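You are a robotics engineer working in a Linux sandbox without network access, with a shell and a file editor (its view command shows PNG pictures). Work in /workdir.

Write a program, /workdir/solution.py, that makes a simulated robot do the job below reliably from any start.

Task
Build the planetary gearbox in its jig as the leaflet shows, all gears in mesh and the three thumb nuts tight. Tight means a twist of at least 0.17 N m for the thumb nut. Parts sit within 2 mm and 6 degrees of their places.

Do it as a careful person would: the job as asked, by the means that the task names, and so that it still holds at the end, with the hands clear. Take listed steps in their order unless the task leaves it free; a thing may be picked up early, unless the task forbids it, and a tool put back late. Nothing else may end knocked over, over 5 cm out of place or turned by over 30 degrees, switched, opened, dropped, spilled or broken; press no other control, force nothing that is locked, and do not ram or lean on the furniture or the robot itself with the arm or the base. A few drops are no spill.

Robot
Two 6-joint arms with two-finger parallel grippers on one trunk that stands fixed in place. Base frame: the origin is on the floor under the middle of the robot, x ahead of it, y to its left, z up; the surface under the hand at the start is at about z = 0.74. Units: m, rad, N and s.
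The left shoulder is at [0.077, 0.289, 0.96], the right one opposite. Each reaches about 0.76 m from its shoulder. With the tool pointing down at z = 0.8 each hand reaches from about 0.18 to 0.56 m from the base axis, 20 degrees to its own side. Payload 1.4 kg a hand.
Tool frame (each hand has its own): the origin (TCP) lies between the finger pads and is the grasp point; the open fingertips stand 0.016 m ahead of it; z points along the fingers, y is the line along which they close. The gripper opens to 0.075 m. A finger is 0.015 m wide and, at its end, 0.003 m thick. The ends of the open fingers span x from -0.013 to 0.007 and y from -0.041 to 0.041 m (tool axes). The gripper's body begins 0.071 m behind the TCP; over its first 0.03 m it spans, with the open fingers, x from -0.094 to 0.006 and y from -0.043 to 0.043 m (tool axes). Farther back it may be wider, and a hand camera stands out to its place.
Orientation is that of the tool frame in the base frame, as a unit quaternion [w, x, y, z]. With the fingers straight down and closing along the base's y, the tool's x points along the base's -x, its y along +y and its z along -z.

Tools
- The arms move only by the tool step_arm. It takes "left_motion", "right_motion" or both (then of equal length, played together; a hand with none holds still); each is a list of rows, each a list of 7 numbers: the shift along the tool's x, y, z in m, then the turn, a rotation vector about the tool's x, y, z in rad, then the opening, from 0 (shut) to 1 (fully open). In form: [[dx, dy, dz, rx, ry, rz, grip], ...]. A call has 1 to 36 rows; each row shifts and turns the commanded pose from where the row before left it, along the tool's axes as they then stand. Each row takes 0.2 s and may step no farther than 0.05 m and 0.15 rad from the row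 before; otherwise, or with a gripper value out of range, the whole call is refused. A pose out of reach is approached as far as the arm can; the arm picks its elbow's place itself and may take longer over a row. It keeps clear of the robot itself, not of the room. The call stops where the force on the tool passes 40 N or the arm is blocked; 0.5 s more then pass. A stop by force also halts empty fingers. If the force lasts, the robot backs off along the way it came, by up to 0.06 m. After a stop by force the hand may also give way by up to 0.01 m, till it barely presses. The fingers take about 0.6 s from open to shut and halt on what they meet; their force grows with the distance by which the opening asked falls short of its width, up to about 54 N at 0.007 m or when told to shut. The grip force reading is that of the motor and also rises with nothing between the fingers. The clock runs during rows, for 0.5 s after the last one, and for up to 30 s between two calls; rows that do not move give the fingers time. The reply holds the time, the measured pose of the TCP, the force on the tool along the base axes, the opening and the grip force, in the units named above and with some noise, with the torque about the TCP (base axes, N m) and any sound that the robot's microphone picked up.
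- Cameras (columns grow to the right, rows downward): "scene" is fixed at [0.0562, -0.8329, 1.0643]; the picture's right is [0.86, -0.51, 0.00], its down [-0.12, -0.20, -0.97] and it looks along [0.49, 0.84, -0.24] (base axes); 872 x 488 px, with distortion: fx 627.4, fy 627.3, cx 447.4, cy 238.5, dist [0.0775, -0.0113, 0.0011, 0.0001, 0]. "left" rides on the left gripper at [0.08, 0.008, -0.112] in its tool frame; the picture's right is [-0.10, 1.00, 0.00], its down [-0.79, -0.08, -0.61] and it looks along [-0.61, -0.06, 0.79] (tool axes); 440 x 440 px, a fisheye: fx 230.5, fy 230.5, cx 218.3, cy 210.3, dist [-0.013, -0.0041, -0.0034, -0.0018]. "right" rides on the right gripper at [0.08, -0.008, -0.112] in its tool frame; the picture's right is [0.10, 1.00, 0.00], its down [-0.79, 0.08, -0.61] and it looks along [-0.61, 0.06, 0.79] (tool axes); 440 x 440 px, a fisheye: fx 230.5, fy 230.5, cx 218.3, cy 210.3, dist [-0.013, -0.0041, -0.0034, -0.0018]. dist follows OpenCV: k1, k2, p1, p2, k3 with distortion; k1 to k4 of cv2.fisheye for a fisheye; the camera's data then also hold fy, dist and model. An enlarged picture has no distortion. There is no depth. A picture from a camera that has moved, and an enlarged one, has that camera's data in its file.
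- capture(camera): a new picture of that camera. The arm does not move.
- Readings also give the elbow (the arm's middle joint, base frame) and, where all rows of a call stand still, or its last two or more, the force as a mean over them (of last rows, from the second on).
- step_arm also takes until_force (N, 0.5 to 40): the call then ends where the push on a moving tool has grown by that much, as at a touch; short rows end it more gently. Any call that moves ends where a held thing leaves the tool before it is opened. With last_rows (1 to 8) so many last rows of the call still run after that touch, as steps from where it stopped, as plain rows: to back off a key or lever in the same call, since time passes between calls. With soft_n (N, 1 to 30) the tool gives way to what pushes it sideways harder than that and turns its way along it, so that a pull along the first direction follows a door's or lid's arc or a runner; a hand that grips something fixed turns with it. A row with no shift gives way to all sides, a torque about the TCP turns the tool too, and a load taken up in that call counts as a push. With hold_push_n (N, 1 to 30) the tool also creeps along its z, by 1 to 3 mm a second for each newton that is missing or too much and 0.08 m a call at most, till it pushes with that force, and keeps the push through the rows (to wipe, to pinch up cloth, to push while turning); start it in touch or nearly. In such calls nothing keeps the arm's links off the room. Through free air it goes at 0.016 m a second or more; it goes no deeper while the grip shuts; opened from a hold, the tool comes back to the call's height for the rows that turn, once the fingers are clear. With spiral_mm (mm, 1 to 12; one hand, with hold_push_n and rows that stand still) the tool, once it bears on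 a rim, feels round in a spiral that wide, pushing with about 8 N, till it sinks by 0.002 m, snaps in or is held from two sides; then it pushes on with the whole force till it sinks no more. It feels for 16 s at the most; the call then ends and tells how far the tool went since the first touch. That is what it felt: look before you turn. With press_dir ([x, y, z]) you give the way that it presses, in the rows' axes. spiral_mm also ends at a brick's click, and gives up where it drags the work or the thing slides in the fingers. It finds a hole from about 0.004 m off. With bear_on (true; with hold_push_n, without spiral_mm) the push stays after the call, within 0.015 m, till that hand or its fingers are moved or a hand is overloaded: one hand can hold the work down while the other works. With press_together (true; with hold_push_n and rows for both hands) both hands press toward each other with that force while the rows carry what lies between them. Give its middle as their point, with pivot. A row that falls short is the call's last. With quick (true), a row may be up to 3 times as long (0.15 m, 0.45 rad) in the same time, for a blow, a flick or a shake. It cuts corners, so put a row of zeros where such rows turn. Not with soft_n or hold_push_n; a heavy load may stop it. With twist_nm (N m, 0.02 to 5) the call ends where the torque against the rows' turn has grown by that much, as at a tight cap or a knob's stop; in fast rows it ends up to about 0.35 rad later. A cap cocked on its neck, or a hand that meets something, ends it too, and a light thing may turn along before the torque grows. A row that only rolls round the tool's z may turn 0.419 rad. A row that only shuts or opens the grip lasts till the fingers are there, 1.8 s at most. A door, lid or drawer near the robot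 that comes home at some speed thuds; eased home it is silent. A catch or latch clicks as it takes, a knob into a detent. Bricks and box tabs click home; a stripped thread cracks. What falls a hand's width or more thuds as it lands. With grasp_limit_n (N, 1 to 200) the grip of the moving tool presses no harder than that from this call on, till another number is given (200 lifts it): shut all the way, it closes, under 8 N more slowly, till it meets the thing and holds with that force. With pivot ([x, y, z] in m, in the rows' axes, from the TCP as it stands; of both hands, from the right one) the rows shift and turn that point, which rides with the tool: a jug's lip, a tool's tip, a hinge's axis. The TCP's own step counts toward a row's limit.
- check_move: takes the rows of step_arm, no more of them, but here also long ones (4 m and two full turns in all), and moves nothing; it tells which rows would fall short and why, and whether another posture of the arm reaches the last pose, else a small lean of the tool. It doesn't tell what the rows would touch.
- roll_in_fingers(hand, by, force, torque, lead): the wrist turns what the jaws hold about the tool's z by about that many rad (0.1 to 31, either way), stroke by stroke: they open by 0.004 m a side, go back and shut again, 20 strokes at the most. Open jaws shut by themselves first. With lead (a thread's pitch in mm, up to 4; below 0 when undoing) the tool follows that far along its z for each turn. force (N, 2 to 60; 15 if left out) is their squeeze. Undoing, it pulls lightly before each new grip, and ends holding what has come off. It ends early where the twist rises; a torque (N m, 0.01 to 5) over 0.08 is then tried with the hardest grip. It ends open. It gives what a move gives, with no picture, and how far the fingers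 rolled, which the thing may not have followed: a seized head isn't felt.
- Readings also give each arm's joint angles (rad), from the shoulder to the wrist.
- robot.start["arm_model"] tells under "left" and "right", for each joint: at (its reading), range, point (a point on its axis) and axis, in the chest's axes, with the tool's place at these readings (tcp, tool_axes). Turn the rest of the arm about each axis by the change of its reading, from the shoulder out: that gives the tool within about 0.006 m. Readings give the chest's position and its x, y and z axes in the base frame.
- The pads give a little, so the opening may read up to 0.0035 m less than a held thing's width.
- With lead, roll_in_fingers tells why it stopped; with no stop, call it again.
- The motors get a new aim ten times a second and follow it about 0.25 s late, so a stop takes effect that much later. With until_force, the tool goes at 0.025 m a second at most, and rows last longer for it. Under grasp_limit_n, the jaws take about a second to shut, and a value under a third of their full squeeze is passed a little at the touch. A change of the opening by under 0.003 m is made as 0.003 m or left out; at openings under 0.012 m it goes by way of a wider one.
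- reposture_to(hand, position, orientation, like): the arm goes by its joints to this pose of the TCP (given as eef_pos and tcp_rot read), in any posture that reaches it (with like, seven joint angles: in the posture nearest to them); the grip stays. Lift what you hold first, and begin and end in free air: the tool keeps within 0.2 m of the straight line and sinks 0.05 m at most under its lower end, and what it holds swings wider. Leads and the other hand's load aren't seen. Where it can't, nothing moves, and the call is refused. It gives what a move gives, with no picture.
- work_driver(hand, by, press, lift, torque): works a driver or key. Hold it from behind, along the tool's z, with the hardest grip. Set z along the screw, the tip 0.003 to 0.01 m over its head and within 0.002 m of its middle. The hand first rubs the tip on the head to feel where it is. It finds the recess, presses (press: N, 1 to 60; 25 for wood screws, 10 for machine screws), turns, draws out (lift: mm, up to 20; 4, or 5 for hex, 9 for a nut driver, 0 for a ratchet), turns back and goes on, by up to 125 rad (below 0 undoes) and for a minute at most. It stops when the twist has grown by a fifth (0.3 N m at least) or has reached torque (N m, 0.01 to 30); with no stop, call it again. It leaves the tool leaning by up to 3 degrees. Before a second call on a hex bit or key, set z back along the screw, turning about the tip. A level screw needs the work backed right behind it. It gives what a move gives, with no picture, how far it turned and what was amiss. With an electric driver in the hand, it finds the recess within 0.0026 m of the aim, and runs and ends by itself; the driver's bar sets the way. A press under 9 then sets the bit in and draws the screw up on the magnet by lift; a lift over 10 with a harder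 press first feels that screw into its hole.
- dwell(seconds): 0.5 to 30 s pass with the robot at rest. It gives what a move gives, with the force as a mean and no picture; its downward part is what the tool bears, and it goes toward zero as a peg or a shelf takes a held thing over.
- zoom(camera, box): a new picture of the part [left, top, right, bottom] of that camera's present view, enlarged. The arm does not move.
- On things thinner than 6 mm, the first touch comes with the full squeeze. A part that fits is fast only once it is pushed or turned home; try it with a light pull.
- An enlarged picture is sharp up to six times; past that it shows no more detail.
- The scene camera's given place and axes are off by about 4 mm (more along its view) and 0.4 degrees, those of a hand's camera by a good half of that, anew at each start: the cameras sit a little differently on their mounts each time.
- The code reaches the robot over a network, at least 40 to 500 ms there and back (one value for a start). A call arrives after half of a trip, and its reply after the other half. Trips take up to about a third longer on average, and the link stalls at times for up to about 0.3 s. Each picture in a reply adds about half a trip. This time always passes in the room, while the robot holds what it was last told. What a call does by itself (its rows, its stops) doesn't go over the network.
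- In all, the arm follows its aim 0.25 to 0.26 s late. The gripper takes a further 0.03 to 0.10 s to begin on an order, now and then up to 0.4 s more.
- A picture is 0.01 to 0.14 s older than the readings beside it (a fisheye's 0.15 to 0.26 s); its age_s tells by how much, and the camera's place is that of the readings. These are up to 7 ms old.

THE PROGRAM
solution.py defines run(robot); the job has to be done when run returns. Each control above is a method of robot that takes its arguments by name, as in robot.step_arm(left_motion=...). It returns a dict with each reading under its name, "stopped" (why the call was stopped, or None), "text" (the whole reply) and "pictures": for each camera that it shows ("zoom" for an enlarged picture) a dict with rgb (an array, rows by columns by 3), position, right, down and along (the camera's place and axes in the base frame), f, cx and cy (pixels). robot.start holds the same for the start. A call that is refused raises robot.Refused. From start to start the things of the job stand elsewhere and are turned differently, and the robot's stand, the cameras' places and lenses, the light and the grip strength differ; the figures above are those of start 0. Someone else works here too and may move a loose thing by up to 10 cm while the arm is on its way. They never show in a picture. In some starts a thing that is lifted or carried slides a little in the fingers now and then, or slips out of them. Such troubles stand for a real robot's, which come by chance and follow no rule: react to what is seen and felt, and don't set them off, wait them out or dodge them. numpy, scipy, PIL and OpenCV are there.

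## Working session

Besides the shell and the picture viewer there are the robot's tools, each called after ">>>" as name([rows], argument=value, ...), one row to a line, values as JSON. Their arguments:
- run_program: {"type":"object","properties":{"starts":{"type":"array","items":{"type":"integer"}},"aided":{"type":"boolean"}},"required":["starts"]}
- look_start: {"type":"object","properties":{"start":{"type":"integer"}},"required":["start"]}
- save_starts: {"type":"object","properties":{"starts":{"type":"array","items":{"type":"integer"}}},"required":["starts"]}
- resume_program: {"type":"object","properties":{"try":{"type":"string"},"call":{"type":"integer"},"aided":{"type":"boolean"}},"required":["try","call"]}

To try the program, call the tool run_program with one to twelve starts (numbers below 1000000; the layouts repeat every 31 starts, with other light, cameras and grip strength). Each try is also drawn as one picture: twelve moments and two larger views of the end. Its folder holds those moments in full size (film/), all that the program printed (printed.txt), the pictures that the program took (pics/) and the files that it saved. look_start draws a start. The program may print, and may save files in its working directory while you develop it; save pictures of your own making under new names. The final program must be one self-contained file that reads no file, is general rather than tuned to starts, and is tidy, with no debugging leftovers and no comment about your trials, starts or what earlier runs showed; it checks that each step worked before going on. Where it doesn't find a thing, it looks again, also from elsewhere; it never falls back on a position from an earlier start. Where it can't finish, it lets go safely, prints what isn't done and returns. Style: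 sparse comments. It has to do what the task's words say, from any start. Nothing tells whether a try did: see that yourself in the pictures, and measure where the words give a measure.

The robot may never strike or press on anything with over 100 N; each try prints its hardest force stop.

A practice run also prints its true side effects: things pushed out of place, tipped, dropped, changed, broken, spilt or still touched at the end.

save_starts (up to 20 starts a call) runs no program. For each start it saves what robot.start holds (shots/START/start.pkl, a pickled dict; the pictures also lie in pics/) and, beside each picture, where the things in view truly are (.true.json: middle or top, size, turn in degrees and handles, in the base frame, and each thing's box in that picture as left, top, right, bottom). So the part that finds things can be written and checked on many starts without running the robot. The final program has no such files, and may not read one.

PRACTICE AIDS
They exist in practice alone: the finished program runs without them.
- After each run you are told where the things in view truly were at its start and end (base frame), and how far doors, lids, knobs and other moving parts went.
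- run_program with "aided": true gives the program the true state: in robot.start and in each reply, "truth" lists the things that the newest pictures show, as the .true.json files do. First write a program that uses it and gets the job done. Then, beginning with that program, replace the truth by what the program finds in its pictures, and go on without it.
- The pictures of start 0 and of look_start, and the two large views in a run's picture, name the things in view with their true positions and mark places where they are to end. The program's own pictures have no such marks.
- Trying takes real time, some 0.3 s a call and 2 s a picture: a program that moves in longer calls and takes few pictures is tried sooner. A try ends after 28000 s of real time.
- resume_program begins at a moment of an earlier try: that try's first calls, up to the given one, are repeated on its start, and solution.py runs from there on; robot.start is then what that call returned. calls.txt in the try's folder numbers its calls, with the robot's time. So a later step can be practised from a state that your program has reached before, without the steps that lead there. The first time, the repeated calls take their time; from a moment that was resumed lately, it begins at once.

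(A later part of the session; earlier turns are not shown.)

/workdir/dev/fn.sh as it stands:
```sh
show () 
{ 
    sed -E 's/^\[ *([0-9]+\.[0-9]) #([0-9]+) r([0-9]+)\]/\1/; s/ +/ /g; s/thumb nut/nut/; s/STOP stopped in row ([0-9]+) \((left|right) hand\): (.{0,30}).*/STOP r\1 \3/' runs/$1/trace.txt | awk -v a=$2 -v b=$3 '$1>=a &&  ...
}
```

View /workdir/dev/a.png

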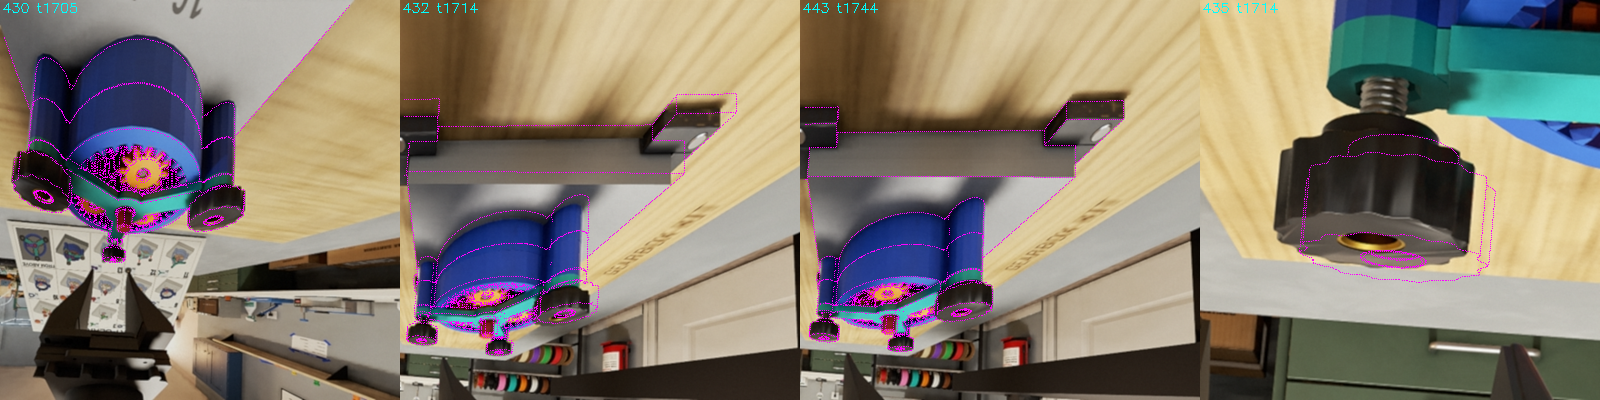

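```bash
cd /workdir; . dev/fn.sh; grep -n "cannot be gripped\|NOT TIGHT" runs/029_start{160,163,164,170,173}/trace.txt | cut -c1-90; show 029_start160 1255 1300; echo; show 029_start160 1830 1880 "jig v"
```

```text
runs/029_start160/trace.txt:617:[ 898.4 #604 r2455] TROUBLE a thumb nut cannot be gripped
runs/029_start160/trace.txt:692:[1126.1 #746 r3283] NOT TIGHT
runs/029_start160/trace.txt:790:[1370.6 #895 r4129] TROUBLE a thumb nut cannot be gripped
runs/029_start160/trace.txt:989:[1851.0 #1194 r5776] TROUBLE a thumb nut cannot be gripped
runs/029_start160/trace.txt:1046:[1971.0 #1280 r6140] NOT TIGHT
runs/029_start163/trace.txt:924:[2058.0 #1134 r6127] TROUBLE a thumb nut cannot be gripped
runs/029_start164/trace.txt:981:[1948.1 #1160 r5640] TROUBLE a thumb nut cannot be gripped
runs/029_start170/trace.txt:975:[1456.2 #1143 r4491] TROUBLE a thumb nut cannot be gripped
runs/029_start173/trace.txt:859:[1202.3 #882 r3670] TROUBLE a thumb nut cannot be gripped
1261.0 jig v382 edge 0.71 n 437 change [-0.6 -0.2 -0.0 0.2 -0.1 0.4]
1264.3 jig v383 edge 0.59 n 455 change [0.1 0.3 -0.9 -0.2 0.2 -0.3]
1267.6 jig v384 edge 0.60 n 469 change [1.3 0.7 -0.8 0.0 0.1 -0.1]
1272.9 JIG JUMP v385 edge 0.54 n 308 change [-4.2 -4.7 0.8 0.1 -0.2 -0.0]
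1272.9 jig v386 edge 0.60 n 264 change [0.0 0.0 0.0 0.0 -0.0 -0.0]
1272.9 jig v387 edge 0.58 n 453 change [2.5 1.7 -0.6 -0.4 0.0 0.3]
1272.9 NUT v388 0.54 z 50.48 [0.3 -0.1] tilt 0.4 jig [581.0 26.5]
1284.0 orbit -120 got -120 [-1.2 -0.0 -2.2] F [-6.0 1.3 0.2] twist 0.059 w 23.2 drift [4.4 4.7 -0.8 2.9 4.1 -0.0 2.5 3.4 0.9]
1289.3 jig v389 edge 0.61 n 257 change [-0.5 -0.3 -0.3 0.0 -0.0 -0.0]
1289.3 jig v390 edge 0.57 n 453 change [2.8 2.0 0.3 -0.4 0.1 0.4]
1289.3 NUT v391 0.59 z 50.30 [0.1 -0.2] tilt 0.4 jig [580.5 26.2]

1838.7 orbit -88 got -88 [2.5 1.8 -3.3] F [-4.9 1.3 0.4] twist 0.133 w 23.5
1843.2 NUT v518 0.57 z 46.72 [0.2 0.2] tilt 0.2 jig [579.9 27.0]
1851.0 TROUBLE a nut cannot be gripped
1851.0 SCREW left pitch 56 range 19 -69 [52.0 0.0 46.7]
1866.2 NO JIG v522 edge 0.35 n 212 change None
1866.2 NO JIG v523 edge 0.36 n 204 change None
1866.2 NUT v525 0.28 z 48.04 [0.1 -0.5] tilt 0.4 jig [584.8 31.1]
1870.0 NO JIG v526 edge 0.37 n 202 change None
1870.0 NUT v528 0.29 z 48.05 [0.2 -0.7] tilt 0.6 jig [584.8 31.1]
1873.1 NO JIG v529 edge 0.35 n 202 change None
1875.9 TROUBLE the gearbox does not show in its jig
1875.9 SCREW left pitch 56 range 19 -69 [52.0 0.0 46.7]
```

```bash
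cd /workdir; wc -l src/*.py; cat src/g_bench.py
```

```text
   113 src/a_geom.py
    96 src/b_mesh.py
   164 src/c_parts.py
   230 src/d_view.py
   128 src/dd_find.py
   255 src/e_arm.py
   104 src/f_space.py
   221 src/g_bench.py
   110 src/h_scout.py
   206 src/i_handle.py
   311 src/j_build.py
   191 src/k_nuts.py
  2129 total


# ---------------------------------------------------------------- the bench: what is where, and moving over it

FIXTURE = np.vstack([BASE.surface(1.5 * MM), STANDS.surface(1.5 * MM)])


def levelled(T, height):
    return pose(about(EZ, yaw_of(T)), (*T[:2, 3], height))


class Bench:
    def __init__(self, robot):
        self.robot = robot
        self.arms = [Arm(robot, 'left'), Arm(robot, 'right')]
        self.jig = shift(0.52, 0, PLATE)
        self.loose, self.built, self.clutter = [], [], []
        self.busy = None
        self.lay_ground()

    def other(self, arm):
        return self.arms[arm is self.arms[0]]

    def lay_ground(self):
        x, y = np.meshgrid(np.arange(1000, dtype=np.float32) * MM, np.arange(1600, dtype=np.float32) * MM - 0.8, indexing='ij')
        self.laid, back = self.jig, inv(self.jig).astype(np.float32)
        u, v = (back[k, 0] * x + back[k, 1] * y + back[k, 3] for k in (0, 1))
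        self.ground = np.where((np.abs(u) < BOARD_SIZE[0]) & (np.abs(v) < BOARD_SIZE[1]), BOARD, TABLE).astype(np.float32)
        leaflet = (u > 0.16) & (np.abs(v) < 0.31)
        self.ground[leaflet] = np.minimum(TABLE + (u[leaflet] - 0.16) * 1.9, 1.01)
        self.ground[u < TABLE_EDGE - 0.01] = TABLE - 0.05
        self.ground[x < 0.14] = 0.93
        self.ground[x < 0.08] = 1.3

    def relief(self, without=None, extra=()):
        clouds = [apply(self.jig, FIXTURE)] + self.clutter
        clouds += [apply(p.T, p.kind.cloud) for p in [*self.loose, *extra]]
        clouds += [apply(self.jig @ p.T, p.kind.cloud) for p in self.built if p is not without]
        return Relief(self.ground, clouds)

    def clear(self, arm, Ts, relief):
        """How high the hand and its load stay above everything at these poses."""
        room = relief.hand_clearance(Ts, arm.opening if arm.load is None else arm.width)
        if arm.load:
            points = apply(arm.in_hand, arm.load.kind.cloud[::15])
            room = np.minimum(room, relief.clearance(Ts, points, np.full(len(points), 2)))
        return room

    def lookout(self, arm):
        """The pose from which an idle hand watches the jig."""
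        R = pointing(55 * DEG * arm.side, 48 * DEG)
        return pose(R, apply(self.jig, EZ * 0.03) - R @ (arm.mount[:3, 3] + 0.46 * unit(np.array([-0.21, 0, 1]))))

    def leaves_room(self, arm, T):
        """Whether a hand at T stays clear of the other one at its lookout."""
        post = self.lookout(self.other(arm))
        ahead = unit(post[:3, 2] * (1, 1, 0))
        return (apply(T, HAND_POINTS) @ ahead).min() > (apply(post, HAND_POINTS) @ ahead).max() + 0.03

    def travel(self, arm, T, relief=None):
        """Gets the other arm out of the way and goes to T."""
        relief, other = relief or self.relief(), self.other(arm)
        if norm((other.pose - other.home)[:3, 3]) > 0.03:
            room = self.leaves_room(arm, arm.goal) and self.leaves_room(arm, T)
            self.park(other, self.lookout(other) if room else other.home, relief)
        self.busy = arm
        self.cross(arm, T, relief)

    def cross(self, arm, T, relief):
        """Rises, crosses over and comes down to T."""
        here = arm.goal
        tight = self.clear(arm, raised(np.array([here, T]), 0.02), relief)
        for level in np.arange(min(here[2, 3], T[2, 3]), 1.1, 0.015):
            ends = [raised(P, max(0, level - P[2, 3])) for P in (here, T)]
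            start, end = (arm.joints_for(P) for P in ends)
            way = np.array([arm.true_pose(start + (end - start) * s) for s in np.linspace(0, 1, 25)])
            apart = norm(between(way[:, None], np.array([here, T])) * (1, 1, 0, 0.15, 0.15, 0.15))
            if (self.clear(arm, way, relief) > np.minimum((tight + apart).min(1), 0.014)).all():
                break
        sinks = ends[1][2, 3] > T[2, 3]
        if ends[0][2, 3] > here[2, 3] + 2 * MM:
            arm.line(ends[0], 0.03, wait=False)
        arm.swing(ends[1], wait=not sinks)
        if sinks:
            arm.line(T, 0.025)
        if arm.stopped:
            raise Trouble('the %s arm was stopped on its way' % arm.name)
        arm.resync(1 if norm(between(arm.aim, arm.read)[:3]) > 4 * MM else 0.3)

    def park(self, arm, T, relief=None):
        if norm(between(arm.pose, T) / leeway(30, 10, 10)) > 1:
            self.cross(arm, T, relief or self.relief())

    def viewpoints(self, arm, point, distance, relief, leans=(0,), margin=0.02):
        """Poses from which the camera sees the point clear of the fingers, with their costs."""
        facing = np.arctan2(*(point - arm.shoulder)[1::-1])
        grid = np.array(list(itertools.product(np.arange(-100, 101, 20), np.arange(-14, 50, 7), leans))) * DEG
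        R = pointing(facing + grid[:, 0], grid[:, 1]) @ about(EX, grid[:, 2])
        Ts = pose(R, point - R @ (arm.mount[:3, 3] + distance * unit(np.array([-0.14, 0, 1]))))
        Ts = Ts[arm.slack(Ts) > 0.1]
        if len(Ts):
            Ts = Ts[relief.hand_clearance(Ts, SPAN) > margin]
        sight = unit((Ts @ arm.mount)[:, :3, 3] - point)
        return Ts, sight, 0.1 / arm.slack(Ts) + 3 * (1 - sight[:, 2])

    def view_of(self, point, distance, radius, unlike=(), arms=None):
        """Goes to a good place to see the point from, unlike the given views, and looks."""
        relief, options = self.relief(), []
        for arm in arms or self.arms:
            for farther in (0, 0.05, 0.12):
                Ts, sight, cost = self.viewpoints(arm, point, distance + farther, relief)
                for view in unlike:
                    cost += 4 * np.exp(-(1 - sight @ unit(view.T[:3, 3] - point)) / 0.08)
                cost += farther * 15 + norm(between(Ts, arm.pose) * (2, 2, 2, 0.3, 0.3, 0.3))
                options += [(c, arm, T) for c, T in zip(cost, Ts)]
        if not options:
            raise Trouble('no place to look from')
        _, arm, T = min(options, key=lambda o: o[0])
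        arm.opening = SPAN
        self.travel(arm, T, relief)
        return arm, arm.look(point, radius)

    # the jig

    def hidden(self, view, arm, without=(), base=False):
        """The depth of whatever may stand in front of a thing in this view."""
        bodies = [(p.mesh, self.jig @ p.T) for p in self.built if p not in without] + [(BASE, self.jig)] * base
        if arm.load and arm.load not in without:
            bodies.append((arm.load.mesh, arm.pose @ arm.in_hand))
        return np.minimum(view.hand, cv2.erode(depth_of(view.cover(bodies)), np.ones((3, 3))))

    def fit_jig(self, arm, view, starts, reach):
        cover, maps = self.hidden(view, arm), edge_maps(view, 2.5)
        found = sorted((c for T in starts for c in slides(view, BASE, T, maps, reach, 3, cover)), key=lambda c: -c[0])
        fits = [fit([view], BASE, T, leeway(20, 5, 5), (14, 10, 6, 3), [cover]) for _, T in found[:4]]
        return max(fits, key=lambda f: f.score, default=Fit(self.jig))

    def track_jig(self, arm, view):
        """The jig's pose in a view, given that it stands level and near where it was; None if it does not show."""
        cover, maps, known = self.hidden(view, arm), edge_maps(view, 2.5), levelled(self.jig, PLATE)
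        for reach, turns in ((18, [0]), (90, [-4, 0, 4])):
            starts = [known] + [T for a in turns for _, T in slides(view, BASE, known @ spin(a * DEG), maps, reach, 3, cover, 2)]
            sights = [T[:3, 3] - view.T[:3, 3] for T in starts]
            starts = [shift(*sight * (PLATE - T[2, 3]) / sight[2]) @ T for T, sight in zip(starts, sights)]
            fits = [fit([view], BASE, T, leeway(6, 0.5, 1.5, 2.5), (12, 8, 5, 3), [cover]) for T in starts]
            best = max(fits, key=lambda f: f.score - 4 * norm((f.T - known)[:3, 3]))
            if best.score > 0.42:
                return best.T
        return None

    def locate(self, arm):
        """Sees where the jig is from this arm's posture; False if it does not show."""
        seen = self.track_jig(arm, arm.look(apply(self.jig, EZ * 0.012), 0.085))
        if seen is not None:
            self.jig = seen
        if norm((self.jig - self.laid)[:2, 3]) > 8 * MM:
            self.lay_ground()
        return seen is not None

    def observe(self, arm):
        """Locates the jig and gives the other hand's view of it, tied to that, or None."""
        self.locate(arm)
        other = self.other(arm)
        if other.load or not self.leaves_room(arm, arm.pose):
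            return None
        self.park(other, self.lookout(other))
        side = other.look(apply(self.jig, EZ * 0.025), 0.095)
        own = side.hand
        side.hand = np.minimum(own, arm.outline(side, arm.pose))
        seen = self.track_jig(arm, side)
        if seen is None:
            return None
        side.T = self.jig @ inv(seen) @ side.T
        side.hand = np.minimum(own, arm.outline(side, arm.pose))
        return side

    def note_jig(self, arm, view, T):
        arm.sightings.append((arm.joints, inv(view.T) @ T))
        self.jig = calibrate(self.arms, self.jig)

    def find_jig(self, arm):
        for k, y in enumerate((0, -0.1, 0.1, -0.2, 0.2)):
            middle = np.array([0.52, y - 0.03, PLATE])
            arm.opening = SPAN
            arm.swing(pose(pointing(0.6 * arm.side, 0.25), (0.41, middle[1] - 0.08 * arm.side, 0.99)))
            view = arm.look(middle, 0.2)
            turns = np.arange(-8, 9, 4) if k == 0 else np.arange(-45, 45, 5)
            starts = [pose(about(EZ, a * DEG), middle + (dx, dy, 0)) for a in turns for dx in (-0.06, 0.06) for dy in (-0.07, 0.07)]
            found = self.fit_jig(arm, view, starts, 60)
            found = max((fit([view], BASE, found.T @ spin(a * 90 * DEG), leeway(5, 2, 2), (6, 3), [view.hand]) for a in range(4)),
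                        key=lambda f: f.score)
            if found.score > 0.5:
                self.jig = found.T
                self.note_jig(arm, view, found.T)
                return True
        return False

    def learn_arm(self, arm):
        """Looks at the jig in many postures, which tells where the arm's readings are off."""
        self.park(self.other(arm), self.other(arm).home)
        if not self.find_jig(arm):
            return False
        self.lay_ground()
        relief = self.relief()
        Ts = np.concatenate([self.viewpoints(arm, self.jig[:3, 3], d, relief, (-15, 0, 15), 0.06)[0] for d in (0.25, 0.31)])
        Ts = Ts[(Ts[:, 2, 2] < -0.75) & (arm.slack(Ts) > 0.2)]
        joints, chosen = arm.joints_for(Ts), [arm.joints]
        for _ in range(8):
            chosen.append(joints[np.argmax(norm(joints[:, None] - np.array(chosen)).min(1))])
        chosen, fingers_seen = chosen[1:], False
        while chosen:
            q = chosen.pop(int(np.argmin(norm(np.array(chosen) - arm.joints))))
            arm.opening = SPAN if fingers_seen else 0.045
            self.cross(arm, arm.true_pose(q), relief)
            if not fingers_seen:
                fingers_seen = arm.find_fingers(arm.look(apply(arm.pose, EZ * -0.004), 0.05))
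            view = arm.look(self.jig[:3, 3], 0.125)
            found = self.fit_jig(arm, view, [self.jig @ spin(a * DEG) for a in (-3, 0, 3)], 48)
            if found.score > 0.5:
                self.note_jig(arm, view, found.T)
        return len(arm.sightings) > 3 and fingers_seen
```

```bash
cd /workdir; cat src/i_handle.py src/j_build.py
```

```text
# ---------------------------------------------------------------- picking up and setting down

PICK_GAP, RELEASE_GAP = 10 * MM, 7 * MM
SQUEEZE = 45
EMPTY = 1.2 * MM      # the fingers hold nothing below this opening


def nearest_twin(kind, T, like):
    """Of the poses that look the same as T, the one turned most like another."""
    twins = T @ kind.symmetries
    return twins[np.argmax(np.einsum('kij,ij->k', twins[:, :3, :3], like[:3, :3]))]


def tilt_cost(kind, Ts):
    """What speaks against letting go of a part at these poses; if it cannot stand, it had best lie on its side."""
    tilt = tilt_of(Ts)
    tilt = np.minimum(tilt, np.pi - tilt) if kind.flips else tilt
    return np.where(tilt < kind.steady, 4 * (tilt / kind.steady) ** 2, 12 + np.abs(tilt - 85 * DEG) / (10 * DEG))


class Handler(Scout):
    def __init__(self, robot):
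        super().__init__(robot)
        self.mislaid, self.misses, self.laid_down, self.daring = None, [], [], 0.0

    def lose(self, part, where, around=0.0):
        """Forgets where a part is, and those around it, so that they are looked for again."""
        for arm in self.arms:
            arm.load = None if arm.load is part else arm.load
        lost = [part] + [p for p in self.loose if norm(p.middle - where) < around]
        self.loose, self.built = ([p for p in parts if p not in lost] for parts in (self.loose, self.built))
        self.mislaid = {p.kind for p in lost}, where
        raise Trouble('the %s is not where it was thought to be' % part.kind.name)

    def reach_costs(self, arm, Ts, widths, relief):
        """What speaks against closing the fingers at these poses."""
        cost = posture_cost(arm, Ts) + (arm is not self.busy)
        ok = np.isfinite(cost)
        room = relief.hand_clearance(Ts[ok], np.broadcast_to(widths, ok.shape)[ok] + PICK_GAP)
        cost[ok] += np.where(room > -self.daring, 1 / (1 + room.clip(0) / MM) - room.clip(max=0) / MM, np.inf)
        for T in self.misses:
            cost[ok] += 3 * (norm(between(Ts[ok], T) / leeway(8, 20, 20)) < 1)
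        return cost

    def check_load(self, arm, side=None):
        """Sees how the part sits in the fingers."""
        part, kind, mesh = arm.load, arm.load.kind, arm.load.mesh
        middle = apply(arm.pose @ arm.in_hand, mesh.middle)
        if arm.width < EMPTY:
            self.lose(part, middle)
        view = arm.look(middle, mesh.radius * 1.15 + 0.004)
        T, cover = view.tool @ arm.in_hand, self.hidden(view, arm, [part], base=True)
        starts = [T] + [S for _, S in slides(view, mesh, T, edge_maps(view, 3), 45, 3, cover, 2)]
        best = match(view, kind, starts, cover)[0]
        if best.score < 0.4:
            view = arm.look(middle, mesh.radius * 1.4 + 0.01)
            starts = [best.T] + guesses(view, kind, middle, mesh.radius * 0.7, (0, 10))
            best = match(view, kind, starts, self.hidden(view, arm, [part], base=True))[0]
        if best.score > 0.3:
            arm.in_hand = inv(view.tool) @ nearest_twin(kind, self.placed(arm, view, side, part, best.T), T)

    def placed(self, arm, view, side, part, T):
        """The pose of a part that the hand's camera shows at T, bettered by the other hand's view if there is one."""
        return ranged(view, side, part.mesh, T, self.hidden(side, arm, [part], base=True)) if side else T

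    def pick(self, arm, part, hold, width):
        """Takes a part with the tool at the pose hold in its axes; False if it lies otherwise than planned."""
        kind, relief, T = part.kind, self.relief(), part.T @ hold
        arm.opening = min(width + PICK_GAP + 0.02, SPAN)
        self.travel(arm, raised(T, 0.026 + max(0, -relief.hand_clearance(T[None], arm.opening)[0] - 0.01)), relief)
        view = arm.look(part.middle, kind.mesh.radius * 1.2 + 0.008)
        found = self.identify(arm, view, kind, part.middle, kind.mesh.radius * 0.4 + 0.004, [part.T], part)
        if not found:
            self.lose(part, part.middle)
        expected, part.T = part.T, nearest_twin(kind, found.T, part.T)
        if kind is BEARING:
            part.T = part.T @ spin(-yaw_of(inv(expected) @ part.T))
        T, sunk = part.T @ hold, max(0.0, expected[2, 3] - part.T[2, 3])
        room = self.relief().hand_clearance(np.array([T, raised(T, sunk)]), width + PICK_GAP).max()
        if not alike(kind, part.T, expected, 0.012, 12 * DEG) or arm.slack(T) < 0.02 or room < -1.5 * MM - self.daring:
            return False
        arm.opening = width + PICK_GAP
        arm.line(raised(T, 0.017))
        arm.settle(raised(T, 0.017), 1.8 * MM, 6 * MM)
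        if arm.lower(T) < 3.5 * MM + self.daring:
            arm.settle(T, 2 * MM, 1.5 * MM, 1)
            arm.grip(0, SQUEEZE)
            if arm.width > EMPTY and not arm.stopped:
                self.loose.remove(part)
                arm.load, arm.in_hand, self.daring = part, inv(arm.pose) @ part.T, 0.0
                arm.line(raised(arm.goal, 0.024), 0.012, wait=False)
                return True
            arm.grip(width + PICK_GAP)
        arm.line(raised(T, 0.03))
        self.misses.append(T)
        self.lose(part, part.middle, 0.1)

    def release(self, arm):
        arm.load.T = arm.pose @ arm.in_hand
        arm.load = None
        arm.grip(arm.width + RELEASE_GAP + 2 * MM, wait=False)
        arm.line(raised(arm.goal, 0.032), 0.01)

    def free_spots(self, radius, relief):
        """Level places with nothing on them, the handiest first."""
        flat = cv2.dilate(relief.heights, np.ones((int(radius / MM) * 2 + 1,) * 2)) - cv2.erode(self.ground, np.ones((int(radius / MM) * 2 - 19,) * 2))
        grid = np.array(list(itertools.product(np.arange(-0.19, 0.13, 0.01), np.arange(-0.33, 0.331, 0.01), [0])))
        spots = apply(self.jig, grid[grid[:, 0] > radius + TABLE_EDGE])
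        spots = spots[flat[Relief.cells(spots)] < 1 * MM]
        spots[:, 2] = self.ground[Relief.cells(spots)]
        chosen = []
        for spot in sorted(spots, key=lambda p: norm((p - (0.43, 0, BOARD)) * (1, 0.3, 5))):
            if len(chosen) < 14 and all(norm(spot - other) > 0.04 for other in chosen):
                chosen.append(spot)
        return np.array(chosen).reshape(-1, 3)

    def set_down(self, arm, bother=lambda part: 0):
        """Puts the load on a free spot, as upright as the hand can get it, and so that it is the least bother later."""
        part, kind, relief = arm.load, arm.load.kind, self.relief()
        self.cross(arm, raised(arm.goal, max(0.0, 0.012 - self.clear(arm, arm.goal[None], relief)[0])), relief)
        self.check_load(arm)
        spots = self.free_spots(kind.mesh.radius + 0.018, relief)
        spots = spots if len(spots) else self.free_spots(kind.mesh.radius * 0.8 + 0.004, relief)
        headings, pitches = np.meshgrid(np.arange(-180, 180, 20) * DEG, np.arange(-55, 66, 4) * DEG)
        R = pointing(headings.ravel(), pitches.ravel()) @ arm.in_hand[:3, :3]
        centred = -R @ kind.mesh.middle
        centred[:, 2] = 0.5 * MM - (kind.mesh.points @ R[:, 2].T).min(0)
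        poses = pose(R, spots[:, None] + centred)
        Ts = poses @ inv(arm.in_hand)
        cost = 0.4 * posture_cost(arm, Ts) + tilt_cost(kind, poses) + 3 * norm(spots - arm.pose[:3, 3])[:, None] + 0.1 * np.arange(len(spots))[:, None]
        best = np.flatnonzero(np.isfinite(cost))
        best = best[np.argsort(cost.ravel()[best])][:2500]
        poses, Ts = poses.reshape(-1, 4, 4)[best], Ts.reshape(-1, 4, 4)[best]
        drops = np.maximum(-1 * MM - relief.hand_clearance(Ts, arm.width + RELEASE_GAP + 2 * MM), 0)
        cost, tried = cost.ravel()[best] + drops / (0.7 * MM), []
        for k in [k for k in np.argsort(cost) if drops[k] < 0.015][:1000]:
            rest = self.resting(kind, poses[k])
            if not any(alike(kind, rest, other, 0.07, 30 * DEG) for *_, other in tried):
                later = bother(Part(kind, rest)) + 8 * sum(alike(kind, rest, T, 0.03, 25 * DEG) for T in self.laid_down)
                tried.append((later + 0.5 * cost[k], k, rest))
                if not later or len(tried) == 14:
                    break
        if not tried:
            raise Trouble('there is no room to set the %s down' % kind.name)
        k = min(tried, key=lambda t: t[0])[1]
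        self.travel(arm, raised(Ts[k], drops[k] + 0.012), relief)
        self.check_load(arm)
        planned, actual = (apply(P, kind.mesh.points)[:, 2].min() for P in (poses[k], Ts[k] @ arm.in_hand))
        for _ in range(2):
            if arm.lower(raised(Ts[k], planned - actual + drops[k] - 3 * MM), 4) < 6 * MM:
                break
        self.release(arm)
        rest = Part(kind, self.resting(kind, poses[k]))
        self.laid_down.append(rest.T)
        found = self.identify(arm, arm.look(rest.middle, kind.mesh.radius * 1.4 + 0.012), kind, rest.middle, kind.mesh.radius * 0.8, [rest.T])
        if not found:
            self.lose(part, rest.middle)
        self.loose.append(Part(kind, found.T))

    @staticmethod
    def resting(kind, T):
        """Where a part comes to lie that is let go of at T."""
        T, centre, step = kind.upward(T), kind.cloud.mean(0), 3 * DEG
        Rs = about(unit(np.cross(EZ, T[:3, 2]) + 1e-9 * EX), np.arange(61) * step - tilt_of(T)) @ T[:3, :3]
        heights, k = -((kind.mesh.points - centre) @ Rs[:, 2].T).min(0), round(tilt_of(T) / step)
        for _ in range(8):
            k = max(k - 8, 0) + np.argmin(heights[max(k - 8, 0):k + 9])
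        at = np.r_[apply(T, centre)[:2], apply(T, kind.mesh.points)[:, 2].min() + heights[k]]
        return pose(Rs[k], at - Rs[k] @ centre)

    def best_grasp(self, part, onward):
        """The cost, arm, part, hold and width of the best way to pick a part up, given each arm's costs of going on."""
        relief, grasps = self.relief(extra=[part]), grasps_of(part.kind)
        holds = part.kind.symmetries[:, None] @ grasps.T
        costs = np.array([self.reach_costs(arm, part.T @ holds, grasps.width, relief) + grasps.cost + later
                          for arm, later in zip(self.arms, onward)])
        which, twin, k = np.unravel_index(np.argmin(costs), costs.shape)
        return costs[which, twin, k], self.arms[which], part, holds[twin, k], grasps.width[k]

    def righting(self, part):
        """The best way to pick a part up in order to set it down upright."""
        turned_to = pose(pointing(0, np.arange(-36, 49, 4) * DEG))[:, None] @ inv(grasps_of(part.kind).T)
        return self.best_grasp(part, [tilt_cost(part.kind, turned_to).min(0)] * 2)

    def clutch(self, part):
        """For a part that lies too awkwardly for a proper grasp: the best way to close the pads on it as a whole."""
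        R = pointing(np.arange(-180, 180, 10)[:, None] * DEG, np.arange(-14, 57, 7) * DEG).reshape(-1, 3, 3)
        seen = apply(part.T, part.kind.cloud[::5]) @ R
        middles, widths = seen.mean(1) - 8 * MM * EZ, np.ceil(np.ptp(seen[..., 1], axis=1) / (2 * MM)) * 2 * MM
        middles[:, 1] = seen[..., 1].min(1) + widths / 2
        Ts, relief = pose(R, np.einsum('kij,kj->ki', R, middles)), self.relief()
        lifts = np.clip(0.5 * MM - relief.hand_clearance(Ts, widths + PICK_GAP), 0, 8 * MM)
        Ts[:, 2, 3] += lifts
        extra = np.where(widths + PICK_GAP < SPAN, lifts / (2 * MM) + widths / (8 * MM), np.inf)
        costs = np.array([self.reach_costs(arm, Ts, widths, relief) + extra for arm in self.arms])
        which, k = np.unravel_index(np.argmin(costs), costs.shape)
        return costs[which, k], self.arms[which], part, inv(part.T) @ Ts[k], widths[k]

    def rearrange(self, parts, way, *bother):
        """Picks one of the parts up in that way and sets it down better; False if none can be picked up."""
        cost, arm, *how = min(map(way, parts), key=lambda o: o[0])
        if np.isfinite(cost) and self.pick(arm, *how):
            self.set_down(arm, *bother)
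        return np.isfinite(cost)


# ---------------------------------------------------------------- putting parts in

class Step:
    """A part to put in: its height in the jig, and from there up: its first fit, its free height, its longest fall."""

    def __init__(self, kind, height, entry, drop, free=None, turn=0):
        self.kind, self.height, self.entry, self.drop = kind, height * MM, entry * MM, drop * MM
        self.hover, self.turn = ((free or entry) + 9) * MM, turn * DEG


STEPS = ([Step(BEARING, -6, 6, 3.5), Step(OUTPUT_CARRIER, 2, 20, 8), Step(MIDDLE_SUN, 7.3, 9.5, 4)]
         + [Step(PLANET, 7.25, 13, 6.5)] * 3
         + [Step(RING, 0, 54, 11), Step(MIDDLE_CARRIER, 20.7, 4.6, 1, free=14.6), Step(INPUT_SUN, 25.1, 10.2, 4)]
         + [Step(PLANET, 25.3, 12.8, 6.5)] * 3
         + [Step(RING, 19.3, 34.7, 8.5), Step(SPIDER, 39.1, 18, 4)]
         + [Step(NUT, 50.9, 3.1, 0, turn=-30)] * 3
         + [Step(CRANK, 46.5, 10.6, 3)])
CARRIERS, SUNS = (OUTPUT_CARRIER, MIDDLE_CARRIER), (MIDDLE_SUN, INPUT_SUN)
TOOTH = 30 * DEG
DIRECT = 14      # the highest cost at which a part is put in without a regrasp


def in_place(kind, T, goal, below, above, tilt=4.5 * DEG):
    off = between(goal, nearest_twin(kind, T, goal))
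    return norm(off[:2]) < (6 if kind is PLANET else 2.5) * MM and -below < off[2] < above and norm(off[3:5]) < tilt


def on_stud(T, goal):
    """A nut that may have taken the thread; lifting it would lift the gearbox."""
    off = apply(T, NUT.mesh.middle) - apply(goal, NUT.mesh.middle)
    return norm(off[:2]) < 5 * MM and -12 * MM < off[2] < 6 * MM and tilt_of(T) < 25 * DEG


class Builder(Handler):
    def __init__(self, robot):
        super().__init__(robot)
        self.misplaced = []

    def latest(self, kinds):
        return [p for p in self.built if p.kind in kinds][-1]

    def stage(self):
        """The topmost carrier, and its sun and planets so far, as three lists."""
        firsts = [k for k, p in enumerate(self.built) if p.kind in CARRIERS]
        parts = self.built[firsts[-1]:] if firsts else []
        return [[p for p in parts if p.kind in kinds] for kinds in (CARRIERS, SUNS, [PLANET])]

    def goals(self, step):
        """All poses in the jig's axes at which the step's part belongs, with its teeth ready to mesh."""
        kind, places = step.kind, [(np.zeros(2), 0.0)]
        if kind is OUTPUT_CARRIER:
            places = [(np.zeros(2), a * DEG) for a in range(0, 120, 10)]
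        elif kind in SUNS:
            carrier = self.latest(CARRIERS)
            places = [(carrier.T[:2, 3] / 2, 4 * yaw_of(carrier.T) + a) for a in (0, TOOTH)]
        elif kind is MIDDLE_CARRIER:
            sun = self.latest(SUNS)
            places = [(sun.T[:2, 3] / 2, yaw_of(sun.T) + a * DEG) for a in (0, 60)]
        elif kind is CRANK:
            places = [(np.zeros(2), yaw_of(self.latest(SUNS).T) + a * DEG) for a in range(30, 390, 60)]
        elif kind is NUT:
            places = [(polar(STUD_CIRCLE * MM, a), 0.0) for a in THIRDS]
        elif kind is PLANET:
            carrier, sun = self.latest(CARRIERS), self.latest(SUNS)
            places = [(carrier.T[:2, 3] / 2 + polar(PIN_CIRCLE * MM, a), 2 * a - yaw_of(sun.T) + TOOTH / 2)
                      for a in yaw_of(carrier.T) + THIRDS]
        poses = [pose(about(EZ, a), (*at, step.height)) for at, a in places]
        poses = [T for T in poses if not any(p.kind is kind and norm(p.T[:3, 3] - T[:3, 3]) < 0.012 for p in self.built)]
        return (np.array(poses)[:, None] @ kind.turns).reshape(-1, 4, 4)

    def place_costs(self, arm, step, goals, holds, widths, relief, spare=0.0):
        """For each goal and hold: the cost of letting go there, and how far above it the hand has to stop."""
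        cost, drop = np.zeros((2, len(goals), len(holds)))
        for turn in {0, step.turn}:
            Ts = (self.jig @ goals @ spin(turn))[:, None] @ holds
            cost = np.maximum(cost, 1.5 * posture_cost(arm, Ts))
            ok = np.isfinite(cost)
            room = relief.hand_clearance(Ts[ok], np.broadcast_to(widths, ok.shape)[ok] + RELEASE_GAP)
            drop[ok] = np.maximum(drop[ok], 0.3 * MM - room)
        return cost + np.where(drop <= step.drop + spare, drop / (2.5 * MM), np.inf), drop

    def placing(self, step):
        """For each arm and each way to hold the step's part: the cost of putting it in like that."""
        grasps, relief, goals = grasps_of(step.kind), self.relief(), self.goals(step)
        costs = np.full((2, len(grasps.T)), np.inf)
        for arm, cost in zip(self.arms, costs):
            holds, widths = grasps.T[grasps.lifts_off], grasps.width[grasps.lifts_off]
            cost[grasps.lifts_off] = self.place_costs(arm, step, goals, holds, widths, relief)[0].min(0)
        return costs

    def choose(self, arm, step, stay=0.0):
        """The goal to take with the part as it is held, and the height above it at which to let go."""
        goals, hold = self.goals(step), inv(arm.in_hand)
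        goals = np.concatenate([goals, goals @ step.kind.over]) if step.kind.flips else goals
        cost, drop = self.place_costs(arm, step, goals, hold[None], arm.width + 1.5 * MM, self.relief(), 1.5 * MM)
        k = np.argmin(cost[:, 0] + stay * norm(between(self.jig @ goals @ hold, arm.pose) * (40, 40, 0, 3, 3, 3)))
        if np.isinf(cost[k, 0]):
            raise Trouble('the %s cannot be put in as it is held' % step.kind.name)
        return goals[k], drop[k, 0]

    # seeing how things stand in the jig

    def refit(self, arm, views, part, turns):
        """Corrects a built part's pose, and tells how far it has turned."""
        covers, before = [self.hidden(view, arm, [part], base=True) for view in views], part.T
        fits = [fit(views, part.mesh, self.jig @ part.T @ spin(a * DEG), leeway(1, 0.5, 10, 0.15), (10, 6, 3), covers) for a in turns]
        best = max(fits, key=lambda f: f.score)
        if best.score > 0.33 and best.count > 30:
            part.T = levelled(inv(self.jig) @ best.T, before[2, 3])
        return wrap(yaw_of(part.T) - yaw_of(before))

    def review(self, arm, side):
        """Sees how the parts of the top stage are turned."""
        carrier, sun, planets = self.stage()
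        if not carrier:
            return
        views = [arm.look(apply(self.jig @ carrier[0].T, EZ * 0.013), 0.043)] + [side] * bool(side)
        for part in sun:
            turn = self.refit(arm, views, part, range(-20, 31, 10))
            for planet in planets:
                planet.T = planet.T @ spin(-turn)
        if self.built[-1].kind in (SPIDER, NUT):
            return
        covers = [self.hidden(view, arm, carrier + planets, base=True) for view in views]

        def turned_by(angle):
            return [spin(angle) @ p.T @ spin(angle * (p.kind is PLANET)) for p in carrier + planets]

        def score(angle):
            parts = list(zip(carrier + planets, turned_by(angle)))[-3:]
            return np.mean([fit(views, p.mesh, self.jig @ T, leeway(1, 0.3, 3), (6, 3), covers).score for p, T in parts])

        if score(0) < 0.32:
            for part, T in zip(carrier + planets, turned_by(max(np.arange(-60, 60, 5) * DEG, key=score))):
                part.T = T
        for part in planets:
            self.refit(arm, views, part, (-8, 0, 8))
        if planets:
            slip = [wrap(np.arctan2(*p.T[1::-1, 3]) - yaw_of(carrier[0].T), THIRDS[1]) for p in planets]
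            carrier[0].T = carrier[0].T @ spin(np.mean(slip))
        self.refit(arm, views, carrier[0], (0,) if planets else (-6, 0, 6))

    def confirm(self, arm, step, part, goal):
        """Sees whether a part that was let go of sits in its place."""
        kind, views = part.kind, []
        for _ in range(3):
            if views:
                arm, _ = self.view_of(apply(self.jig @ goal, kind.mesh.middle), 0.17 + kind.mesh.radius, 0.06, views)
            side, middle = self.observe(arm), apply(self.jig @ goal, kind.mesh.middle)
            views.append(arm.look(middle, kind.mesh.radius * 1.25 + 0.008))
            starts = [raised(self.jig @ goal, h * MM) for h in (0, 3.5, 7, 12)]
            found = self.identify(arm, views[-1], kind, middle, kind.mesh.radius * 0.4 + 0.004, starts)
            if found:
                part.T = self.placed(arm, views[-1], side, part, found.T)
                T = nearest_twin(kind, inv(self.jig) @ part.T, goal)
                if on_stud(T, goal) if kind is NUT else in_place(kind, T, goal, 5 * MM, 2 * MM):
                    part.T = levelled(goal if kind is NUT else T, step.height)
                    self.built.append(part)
                    return True
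                if len(views) > 1:
                    self.loose.append(part)
                    self.misplaced.append(part)
                    return False
        self.lose(part, middle)

    # the moves

    def wiggle(self, arm, part_at, radius):
        """Presses lightly and feels round for the way in."""
        large, phase = arm.load.mesh.radius > 0.05, np.arange(1, 17) * np.pi / 4
        size = np.interp(np.arange(1, 17), (0, 2, 13, 16), (0, 1, 1, 0))
        swing = size * np.sin(phase * 0.8) * (1.2 if large else 8) * DEG
        steps = np.c_[polar(size * radius, phase), np.zeros((16, 3)), swing]
        steps[:, :3] += pressing(arm.pose) * (3.5 if large else 5) * MM
        arm.play(arm.forward(arm.joints_for(moved(part_at, steps) @ inv(arm.in_hand))))

    def seat(self, arm, target, radius):
        """Brings the load down to a pose; False if it will not go."""
        T, before = target @ inv(arm.in_hand), np.inf
        for _ in range(4):
            height = arm.lower(T)
            if height < 1.6 * MM or height > before - 1.5 * MM or arm.width < EMPTY:
                break
            self.wiggle(arm, raised(target, height), radius)
            before = height
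        return height < 1.6 * MM and arm.width > EMPTY

    def on_course(self, arm, target):
        """Sees whether the load has come along to a pose, and has not been pushed round in the fingers."""
        self.check_load(arm, self.observe(arm))
        limits = (4.5 * MM, 12 * DEG) if arm.load.kind is NUT else (2.8 * MM,)
        return in_place(arm.load.kind, inv(self.jig) @ arm.pose @ arm.in_hand, target, 6 * MM, *limits)

    def start_thread(self, arm, axis, least):
        """Turns the load onto its stud as far as the arm can go."""
        turns = np.linspace(least, -130 * DEG, 11)
        Ts = shift(*axis) @ spin(turns) @ shift(*-axis) @ arm.goal
        ok = np.isfinite(posture_cost(arm, Ts)) & (self.relief().hand_clearance(Ts, arm.width + 2 * RELEASE_GAP) > 1 * MM)
        ok &= ~arm.stretched(Ts) & [self.leaves_room(arm, T) for T in Ts]
        arm.press(5 * MM)
        arm.orbit(axis, turns[np.cumprod(ok[1:]).sum()], twist_nm=TWIST_STOP)

    def insert(self, arm, step):
        part = arm.load
        goal, drop = self.choose(arm, step)

        def tool(height):
            return raised(self.jig @ goal @ inv(arm.in_hand), height)

        self.travel(arm, tool(step.hover))
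        for radius in np.array([1.5, 2, 2.5, 3, 3.5]) * MM:
            side = self.observe(arm)
            self.check_load(arm, side)
            self.review(arm, side)
            goal, drop = self.choose(arm, step, 1.0)
            if norm(between(tool(step.hover), arm.pose) / leeway(12, 8, 12)) > 1:
                self.travel(arm, tool(step.hover))
                continue
            inward = shift(*-0.7 * MM * arm.pose[:3, 2] * (1, 1, 0))
            halfway = raised(goal, max(drop, step.entry - 0.011))
            arm.approach(inward @ tool(step.entry))
            self.seat(arm, inward @ self.jig @ halfway, radius)
            if self.on_course(arm, halfway) and (self.seat(arm, raised(self.jig @ goal, drop), radius) or step.turn):
                if step.turn:
                    self.start_thread(arm, (self.jig @ goal)[:3, 3], step.turn)
                self.release(arm)
                return self.confirm(arm, step, part, step.kind.upward(goal))
            arm.line(raised(arm.goal, tool(step.hover)[2, 3] - arm.goal[2, 3]), 0.01)
        raise Trouble('the %s does not go in' % part.kind.name)

    def mesh_error(self):
        """How far the top planets are turned from where the ring's teeth want them."""
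        planets = self.stage()[2]
        middle = np.mean([p.T[:2, 3] for p in planets], 0)
        errors = [yaw_of(p.T) + 2 * np.arctan2(*(p.T[:2, 3] - middle)[::-1]) - TOOTH / 2 for p in planets]
        return np.angle(np.exp(12j * np.array(errors)).sum()) / 12

    def time_gears(self):
        """Turns the sun until the planets are ready for the ring."""
        for turns in range(8):
            arm, _ = self.view_of(apply(self.jig, EZ * 0.025), 0.2, 0.06)
            self.review(arm, self.observe(arm))
            error = self.mesh_error()
            if abs(error) < (6 + turns / 2) * DEG:
                return
            sun = self.jig @ self.latest(SUNS).T
            holds = pose(pointing(np.arange(0, 360, 30)[:, None] * DEG, np.arange(0, 50, 7) * DEG)).reshape(-1, 4, 4)
            Ts = sun @ shift(z=0.025) @ holds @ shift(z=-0.011)
            costs = [posture_cost(a, Ts) + posture_cost(a, moved(Ts, np.r_[np.zeros(5), error])) for a in self.arms]
            which, k = np.unravel_index(np.argmin(costs), np.shape(costs))
            arm = self.arms[which]
            arm.opening = 0.03
            self.travel(arm, raised(Ts[k], 0.015))
            arm.line(Ts[k], 0.006)
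            arm.settle(Ts[k], 1 * MM, 2 * MM)
            arm.grip(0, 12)
            arm.orbit(sun[:3, 3], error, turn=0.04)
            arm.grip(0.03, wait=False)
            arm.line(raised(arm.goal, 0.03))

    def attempt(self, step, limit):
        """One try at a step, from whatever state the last one left; True once the part is in."""
        kind, placing = step.kind, self.placing(step)

        def bother(part):
            if part.kind is not kind or self.best_grasp(part, placing)[0] < limit:
                return 0
            return limit + min(self.righting(part)[0], 50)

        for arm in self.arms:
            if arm.load:
                self.set_down(arm, bother)
        if self.mislaid:
            (lost, where), self.mislaid = self.mislaid, None
            self.survey(lost, where)
        if not any(p.kind is kind for p in self.loose):
            self.survey([kind])
        parts = [p for p in self.loose if p.kind is kind]
        if not parts:
            raise Trouble('the %s is not to be found' % kind.name)
        for part, goal in itertools.product(parts, self.goals(step)):
            if part not in self.misplaced and alike(kind, inv(self.jig) @ part.T, goal, 0.012, 25 * DEG):
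                self.loose.remove(part)
                return self.confirm(self.view_of(part.middle, 0.17 + kind.mesh.radius, 0.06)[0], step, part, goal)
        if kind is RING and all(norm((p.T - self.jig)[:2, 3]) > 0.08 for p in parts):
            self.time_gears()
        placing = self.placing(step)
        cost, arm, *how = min((self.best_grasp(part, placing) for part in parts), key=lambda o: o[0])
        if cost >= limit and self.rearrange(parts, self.righting, bother):
            return False
        if np.isfinite(cost):
            return self.pick(arm, *how) and self.insert(arm, step)
        beside = [p for p in self.loose if p not in parts and norm(p.middle - parts[0].middle) < p.mesh.radius + 0.045]
        if beside and self.rearrange(beside, self.righting):
            return False
        if self.daring < 3 * MM or not self.rearrange(parts, self.clutch, bother):
            self.daring = min(self.daring + 2 * MM, 8 * MM)
            self.lose(parts[0], parts[0].middle)
        return False

    def put_in(self, step):
        reason, self.laid_down = 'the %s cannot be got hold of the right way' % step.kind.name, []
        for tries in range(20):
            try:
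                if self.attempt(step, DIRECT + tries):
                    return
            except (Trouble, ValueError) as trouble:
                reason = str(trouble)
        raise Defeat(reason)
```

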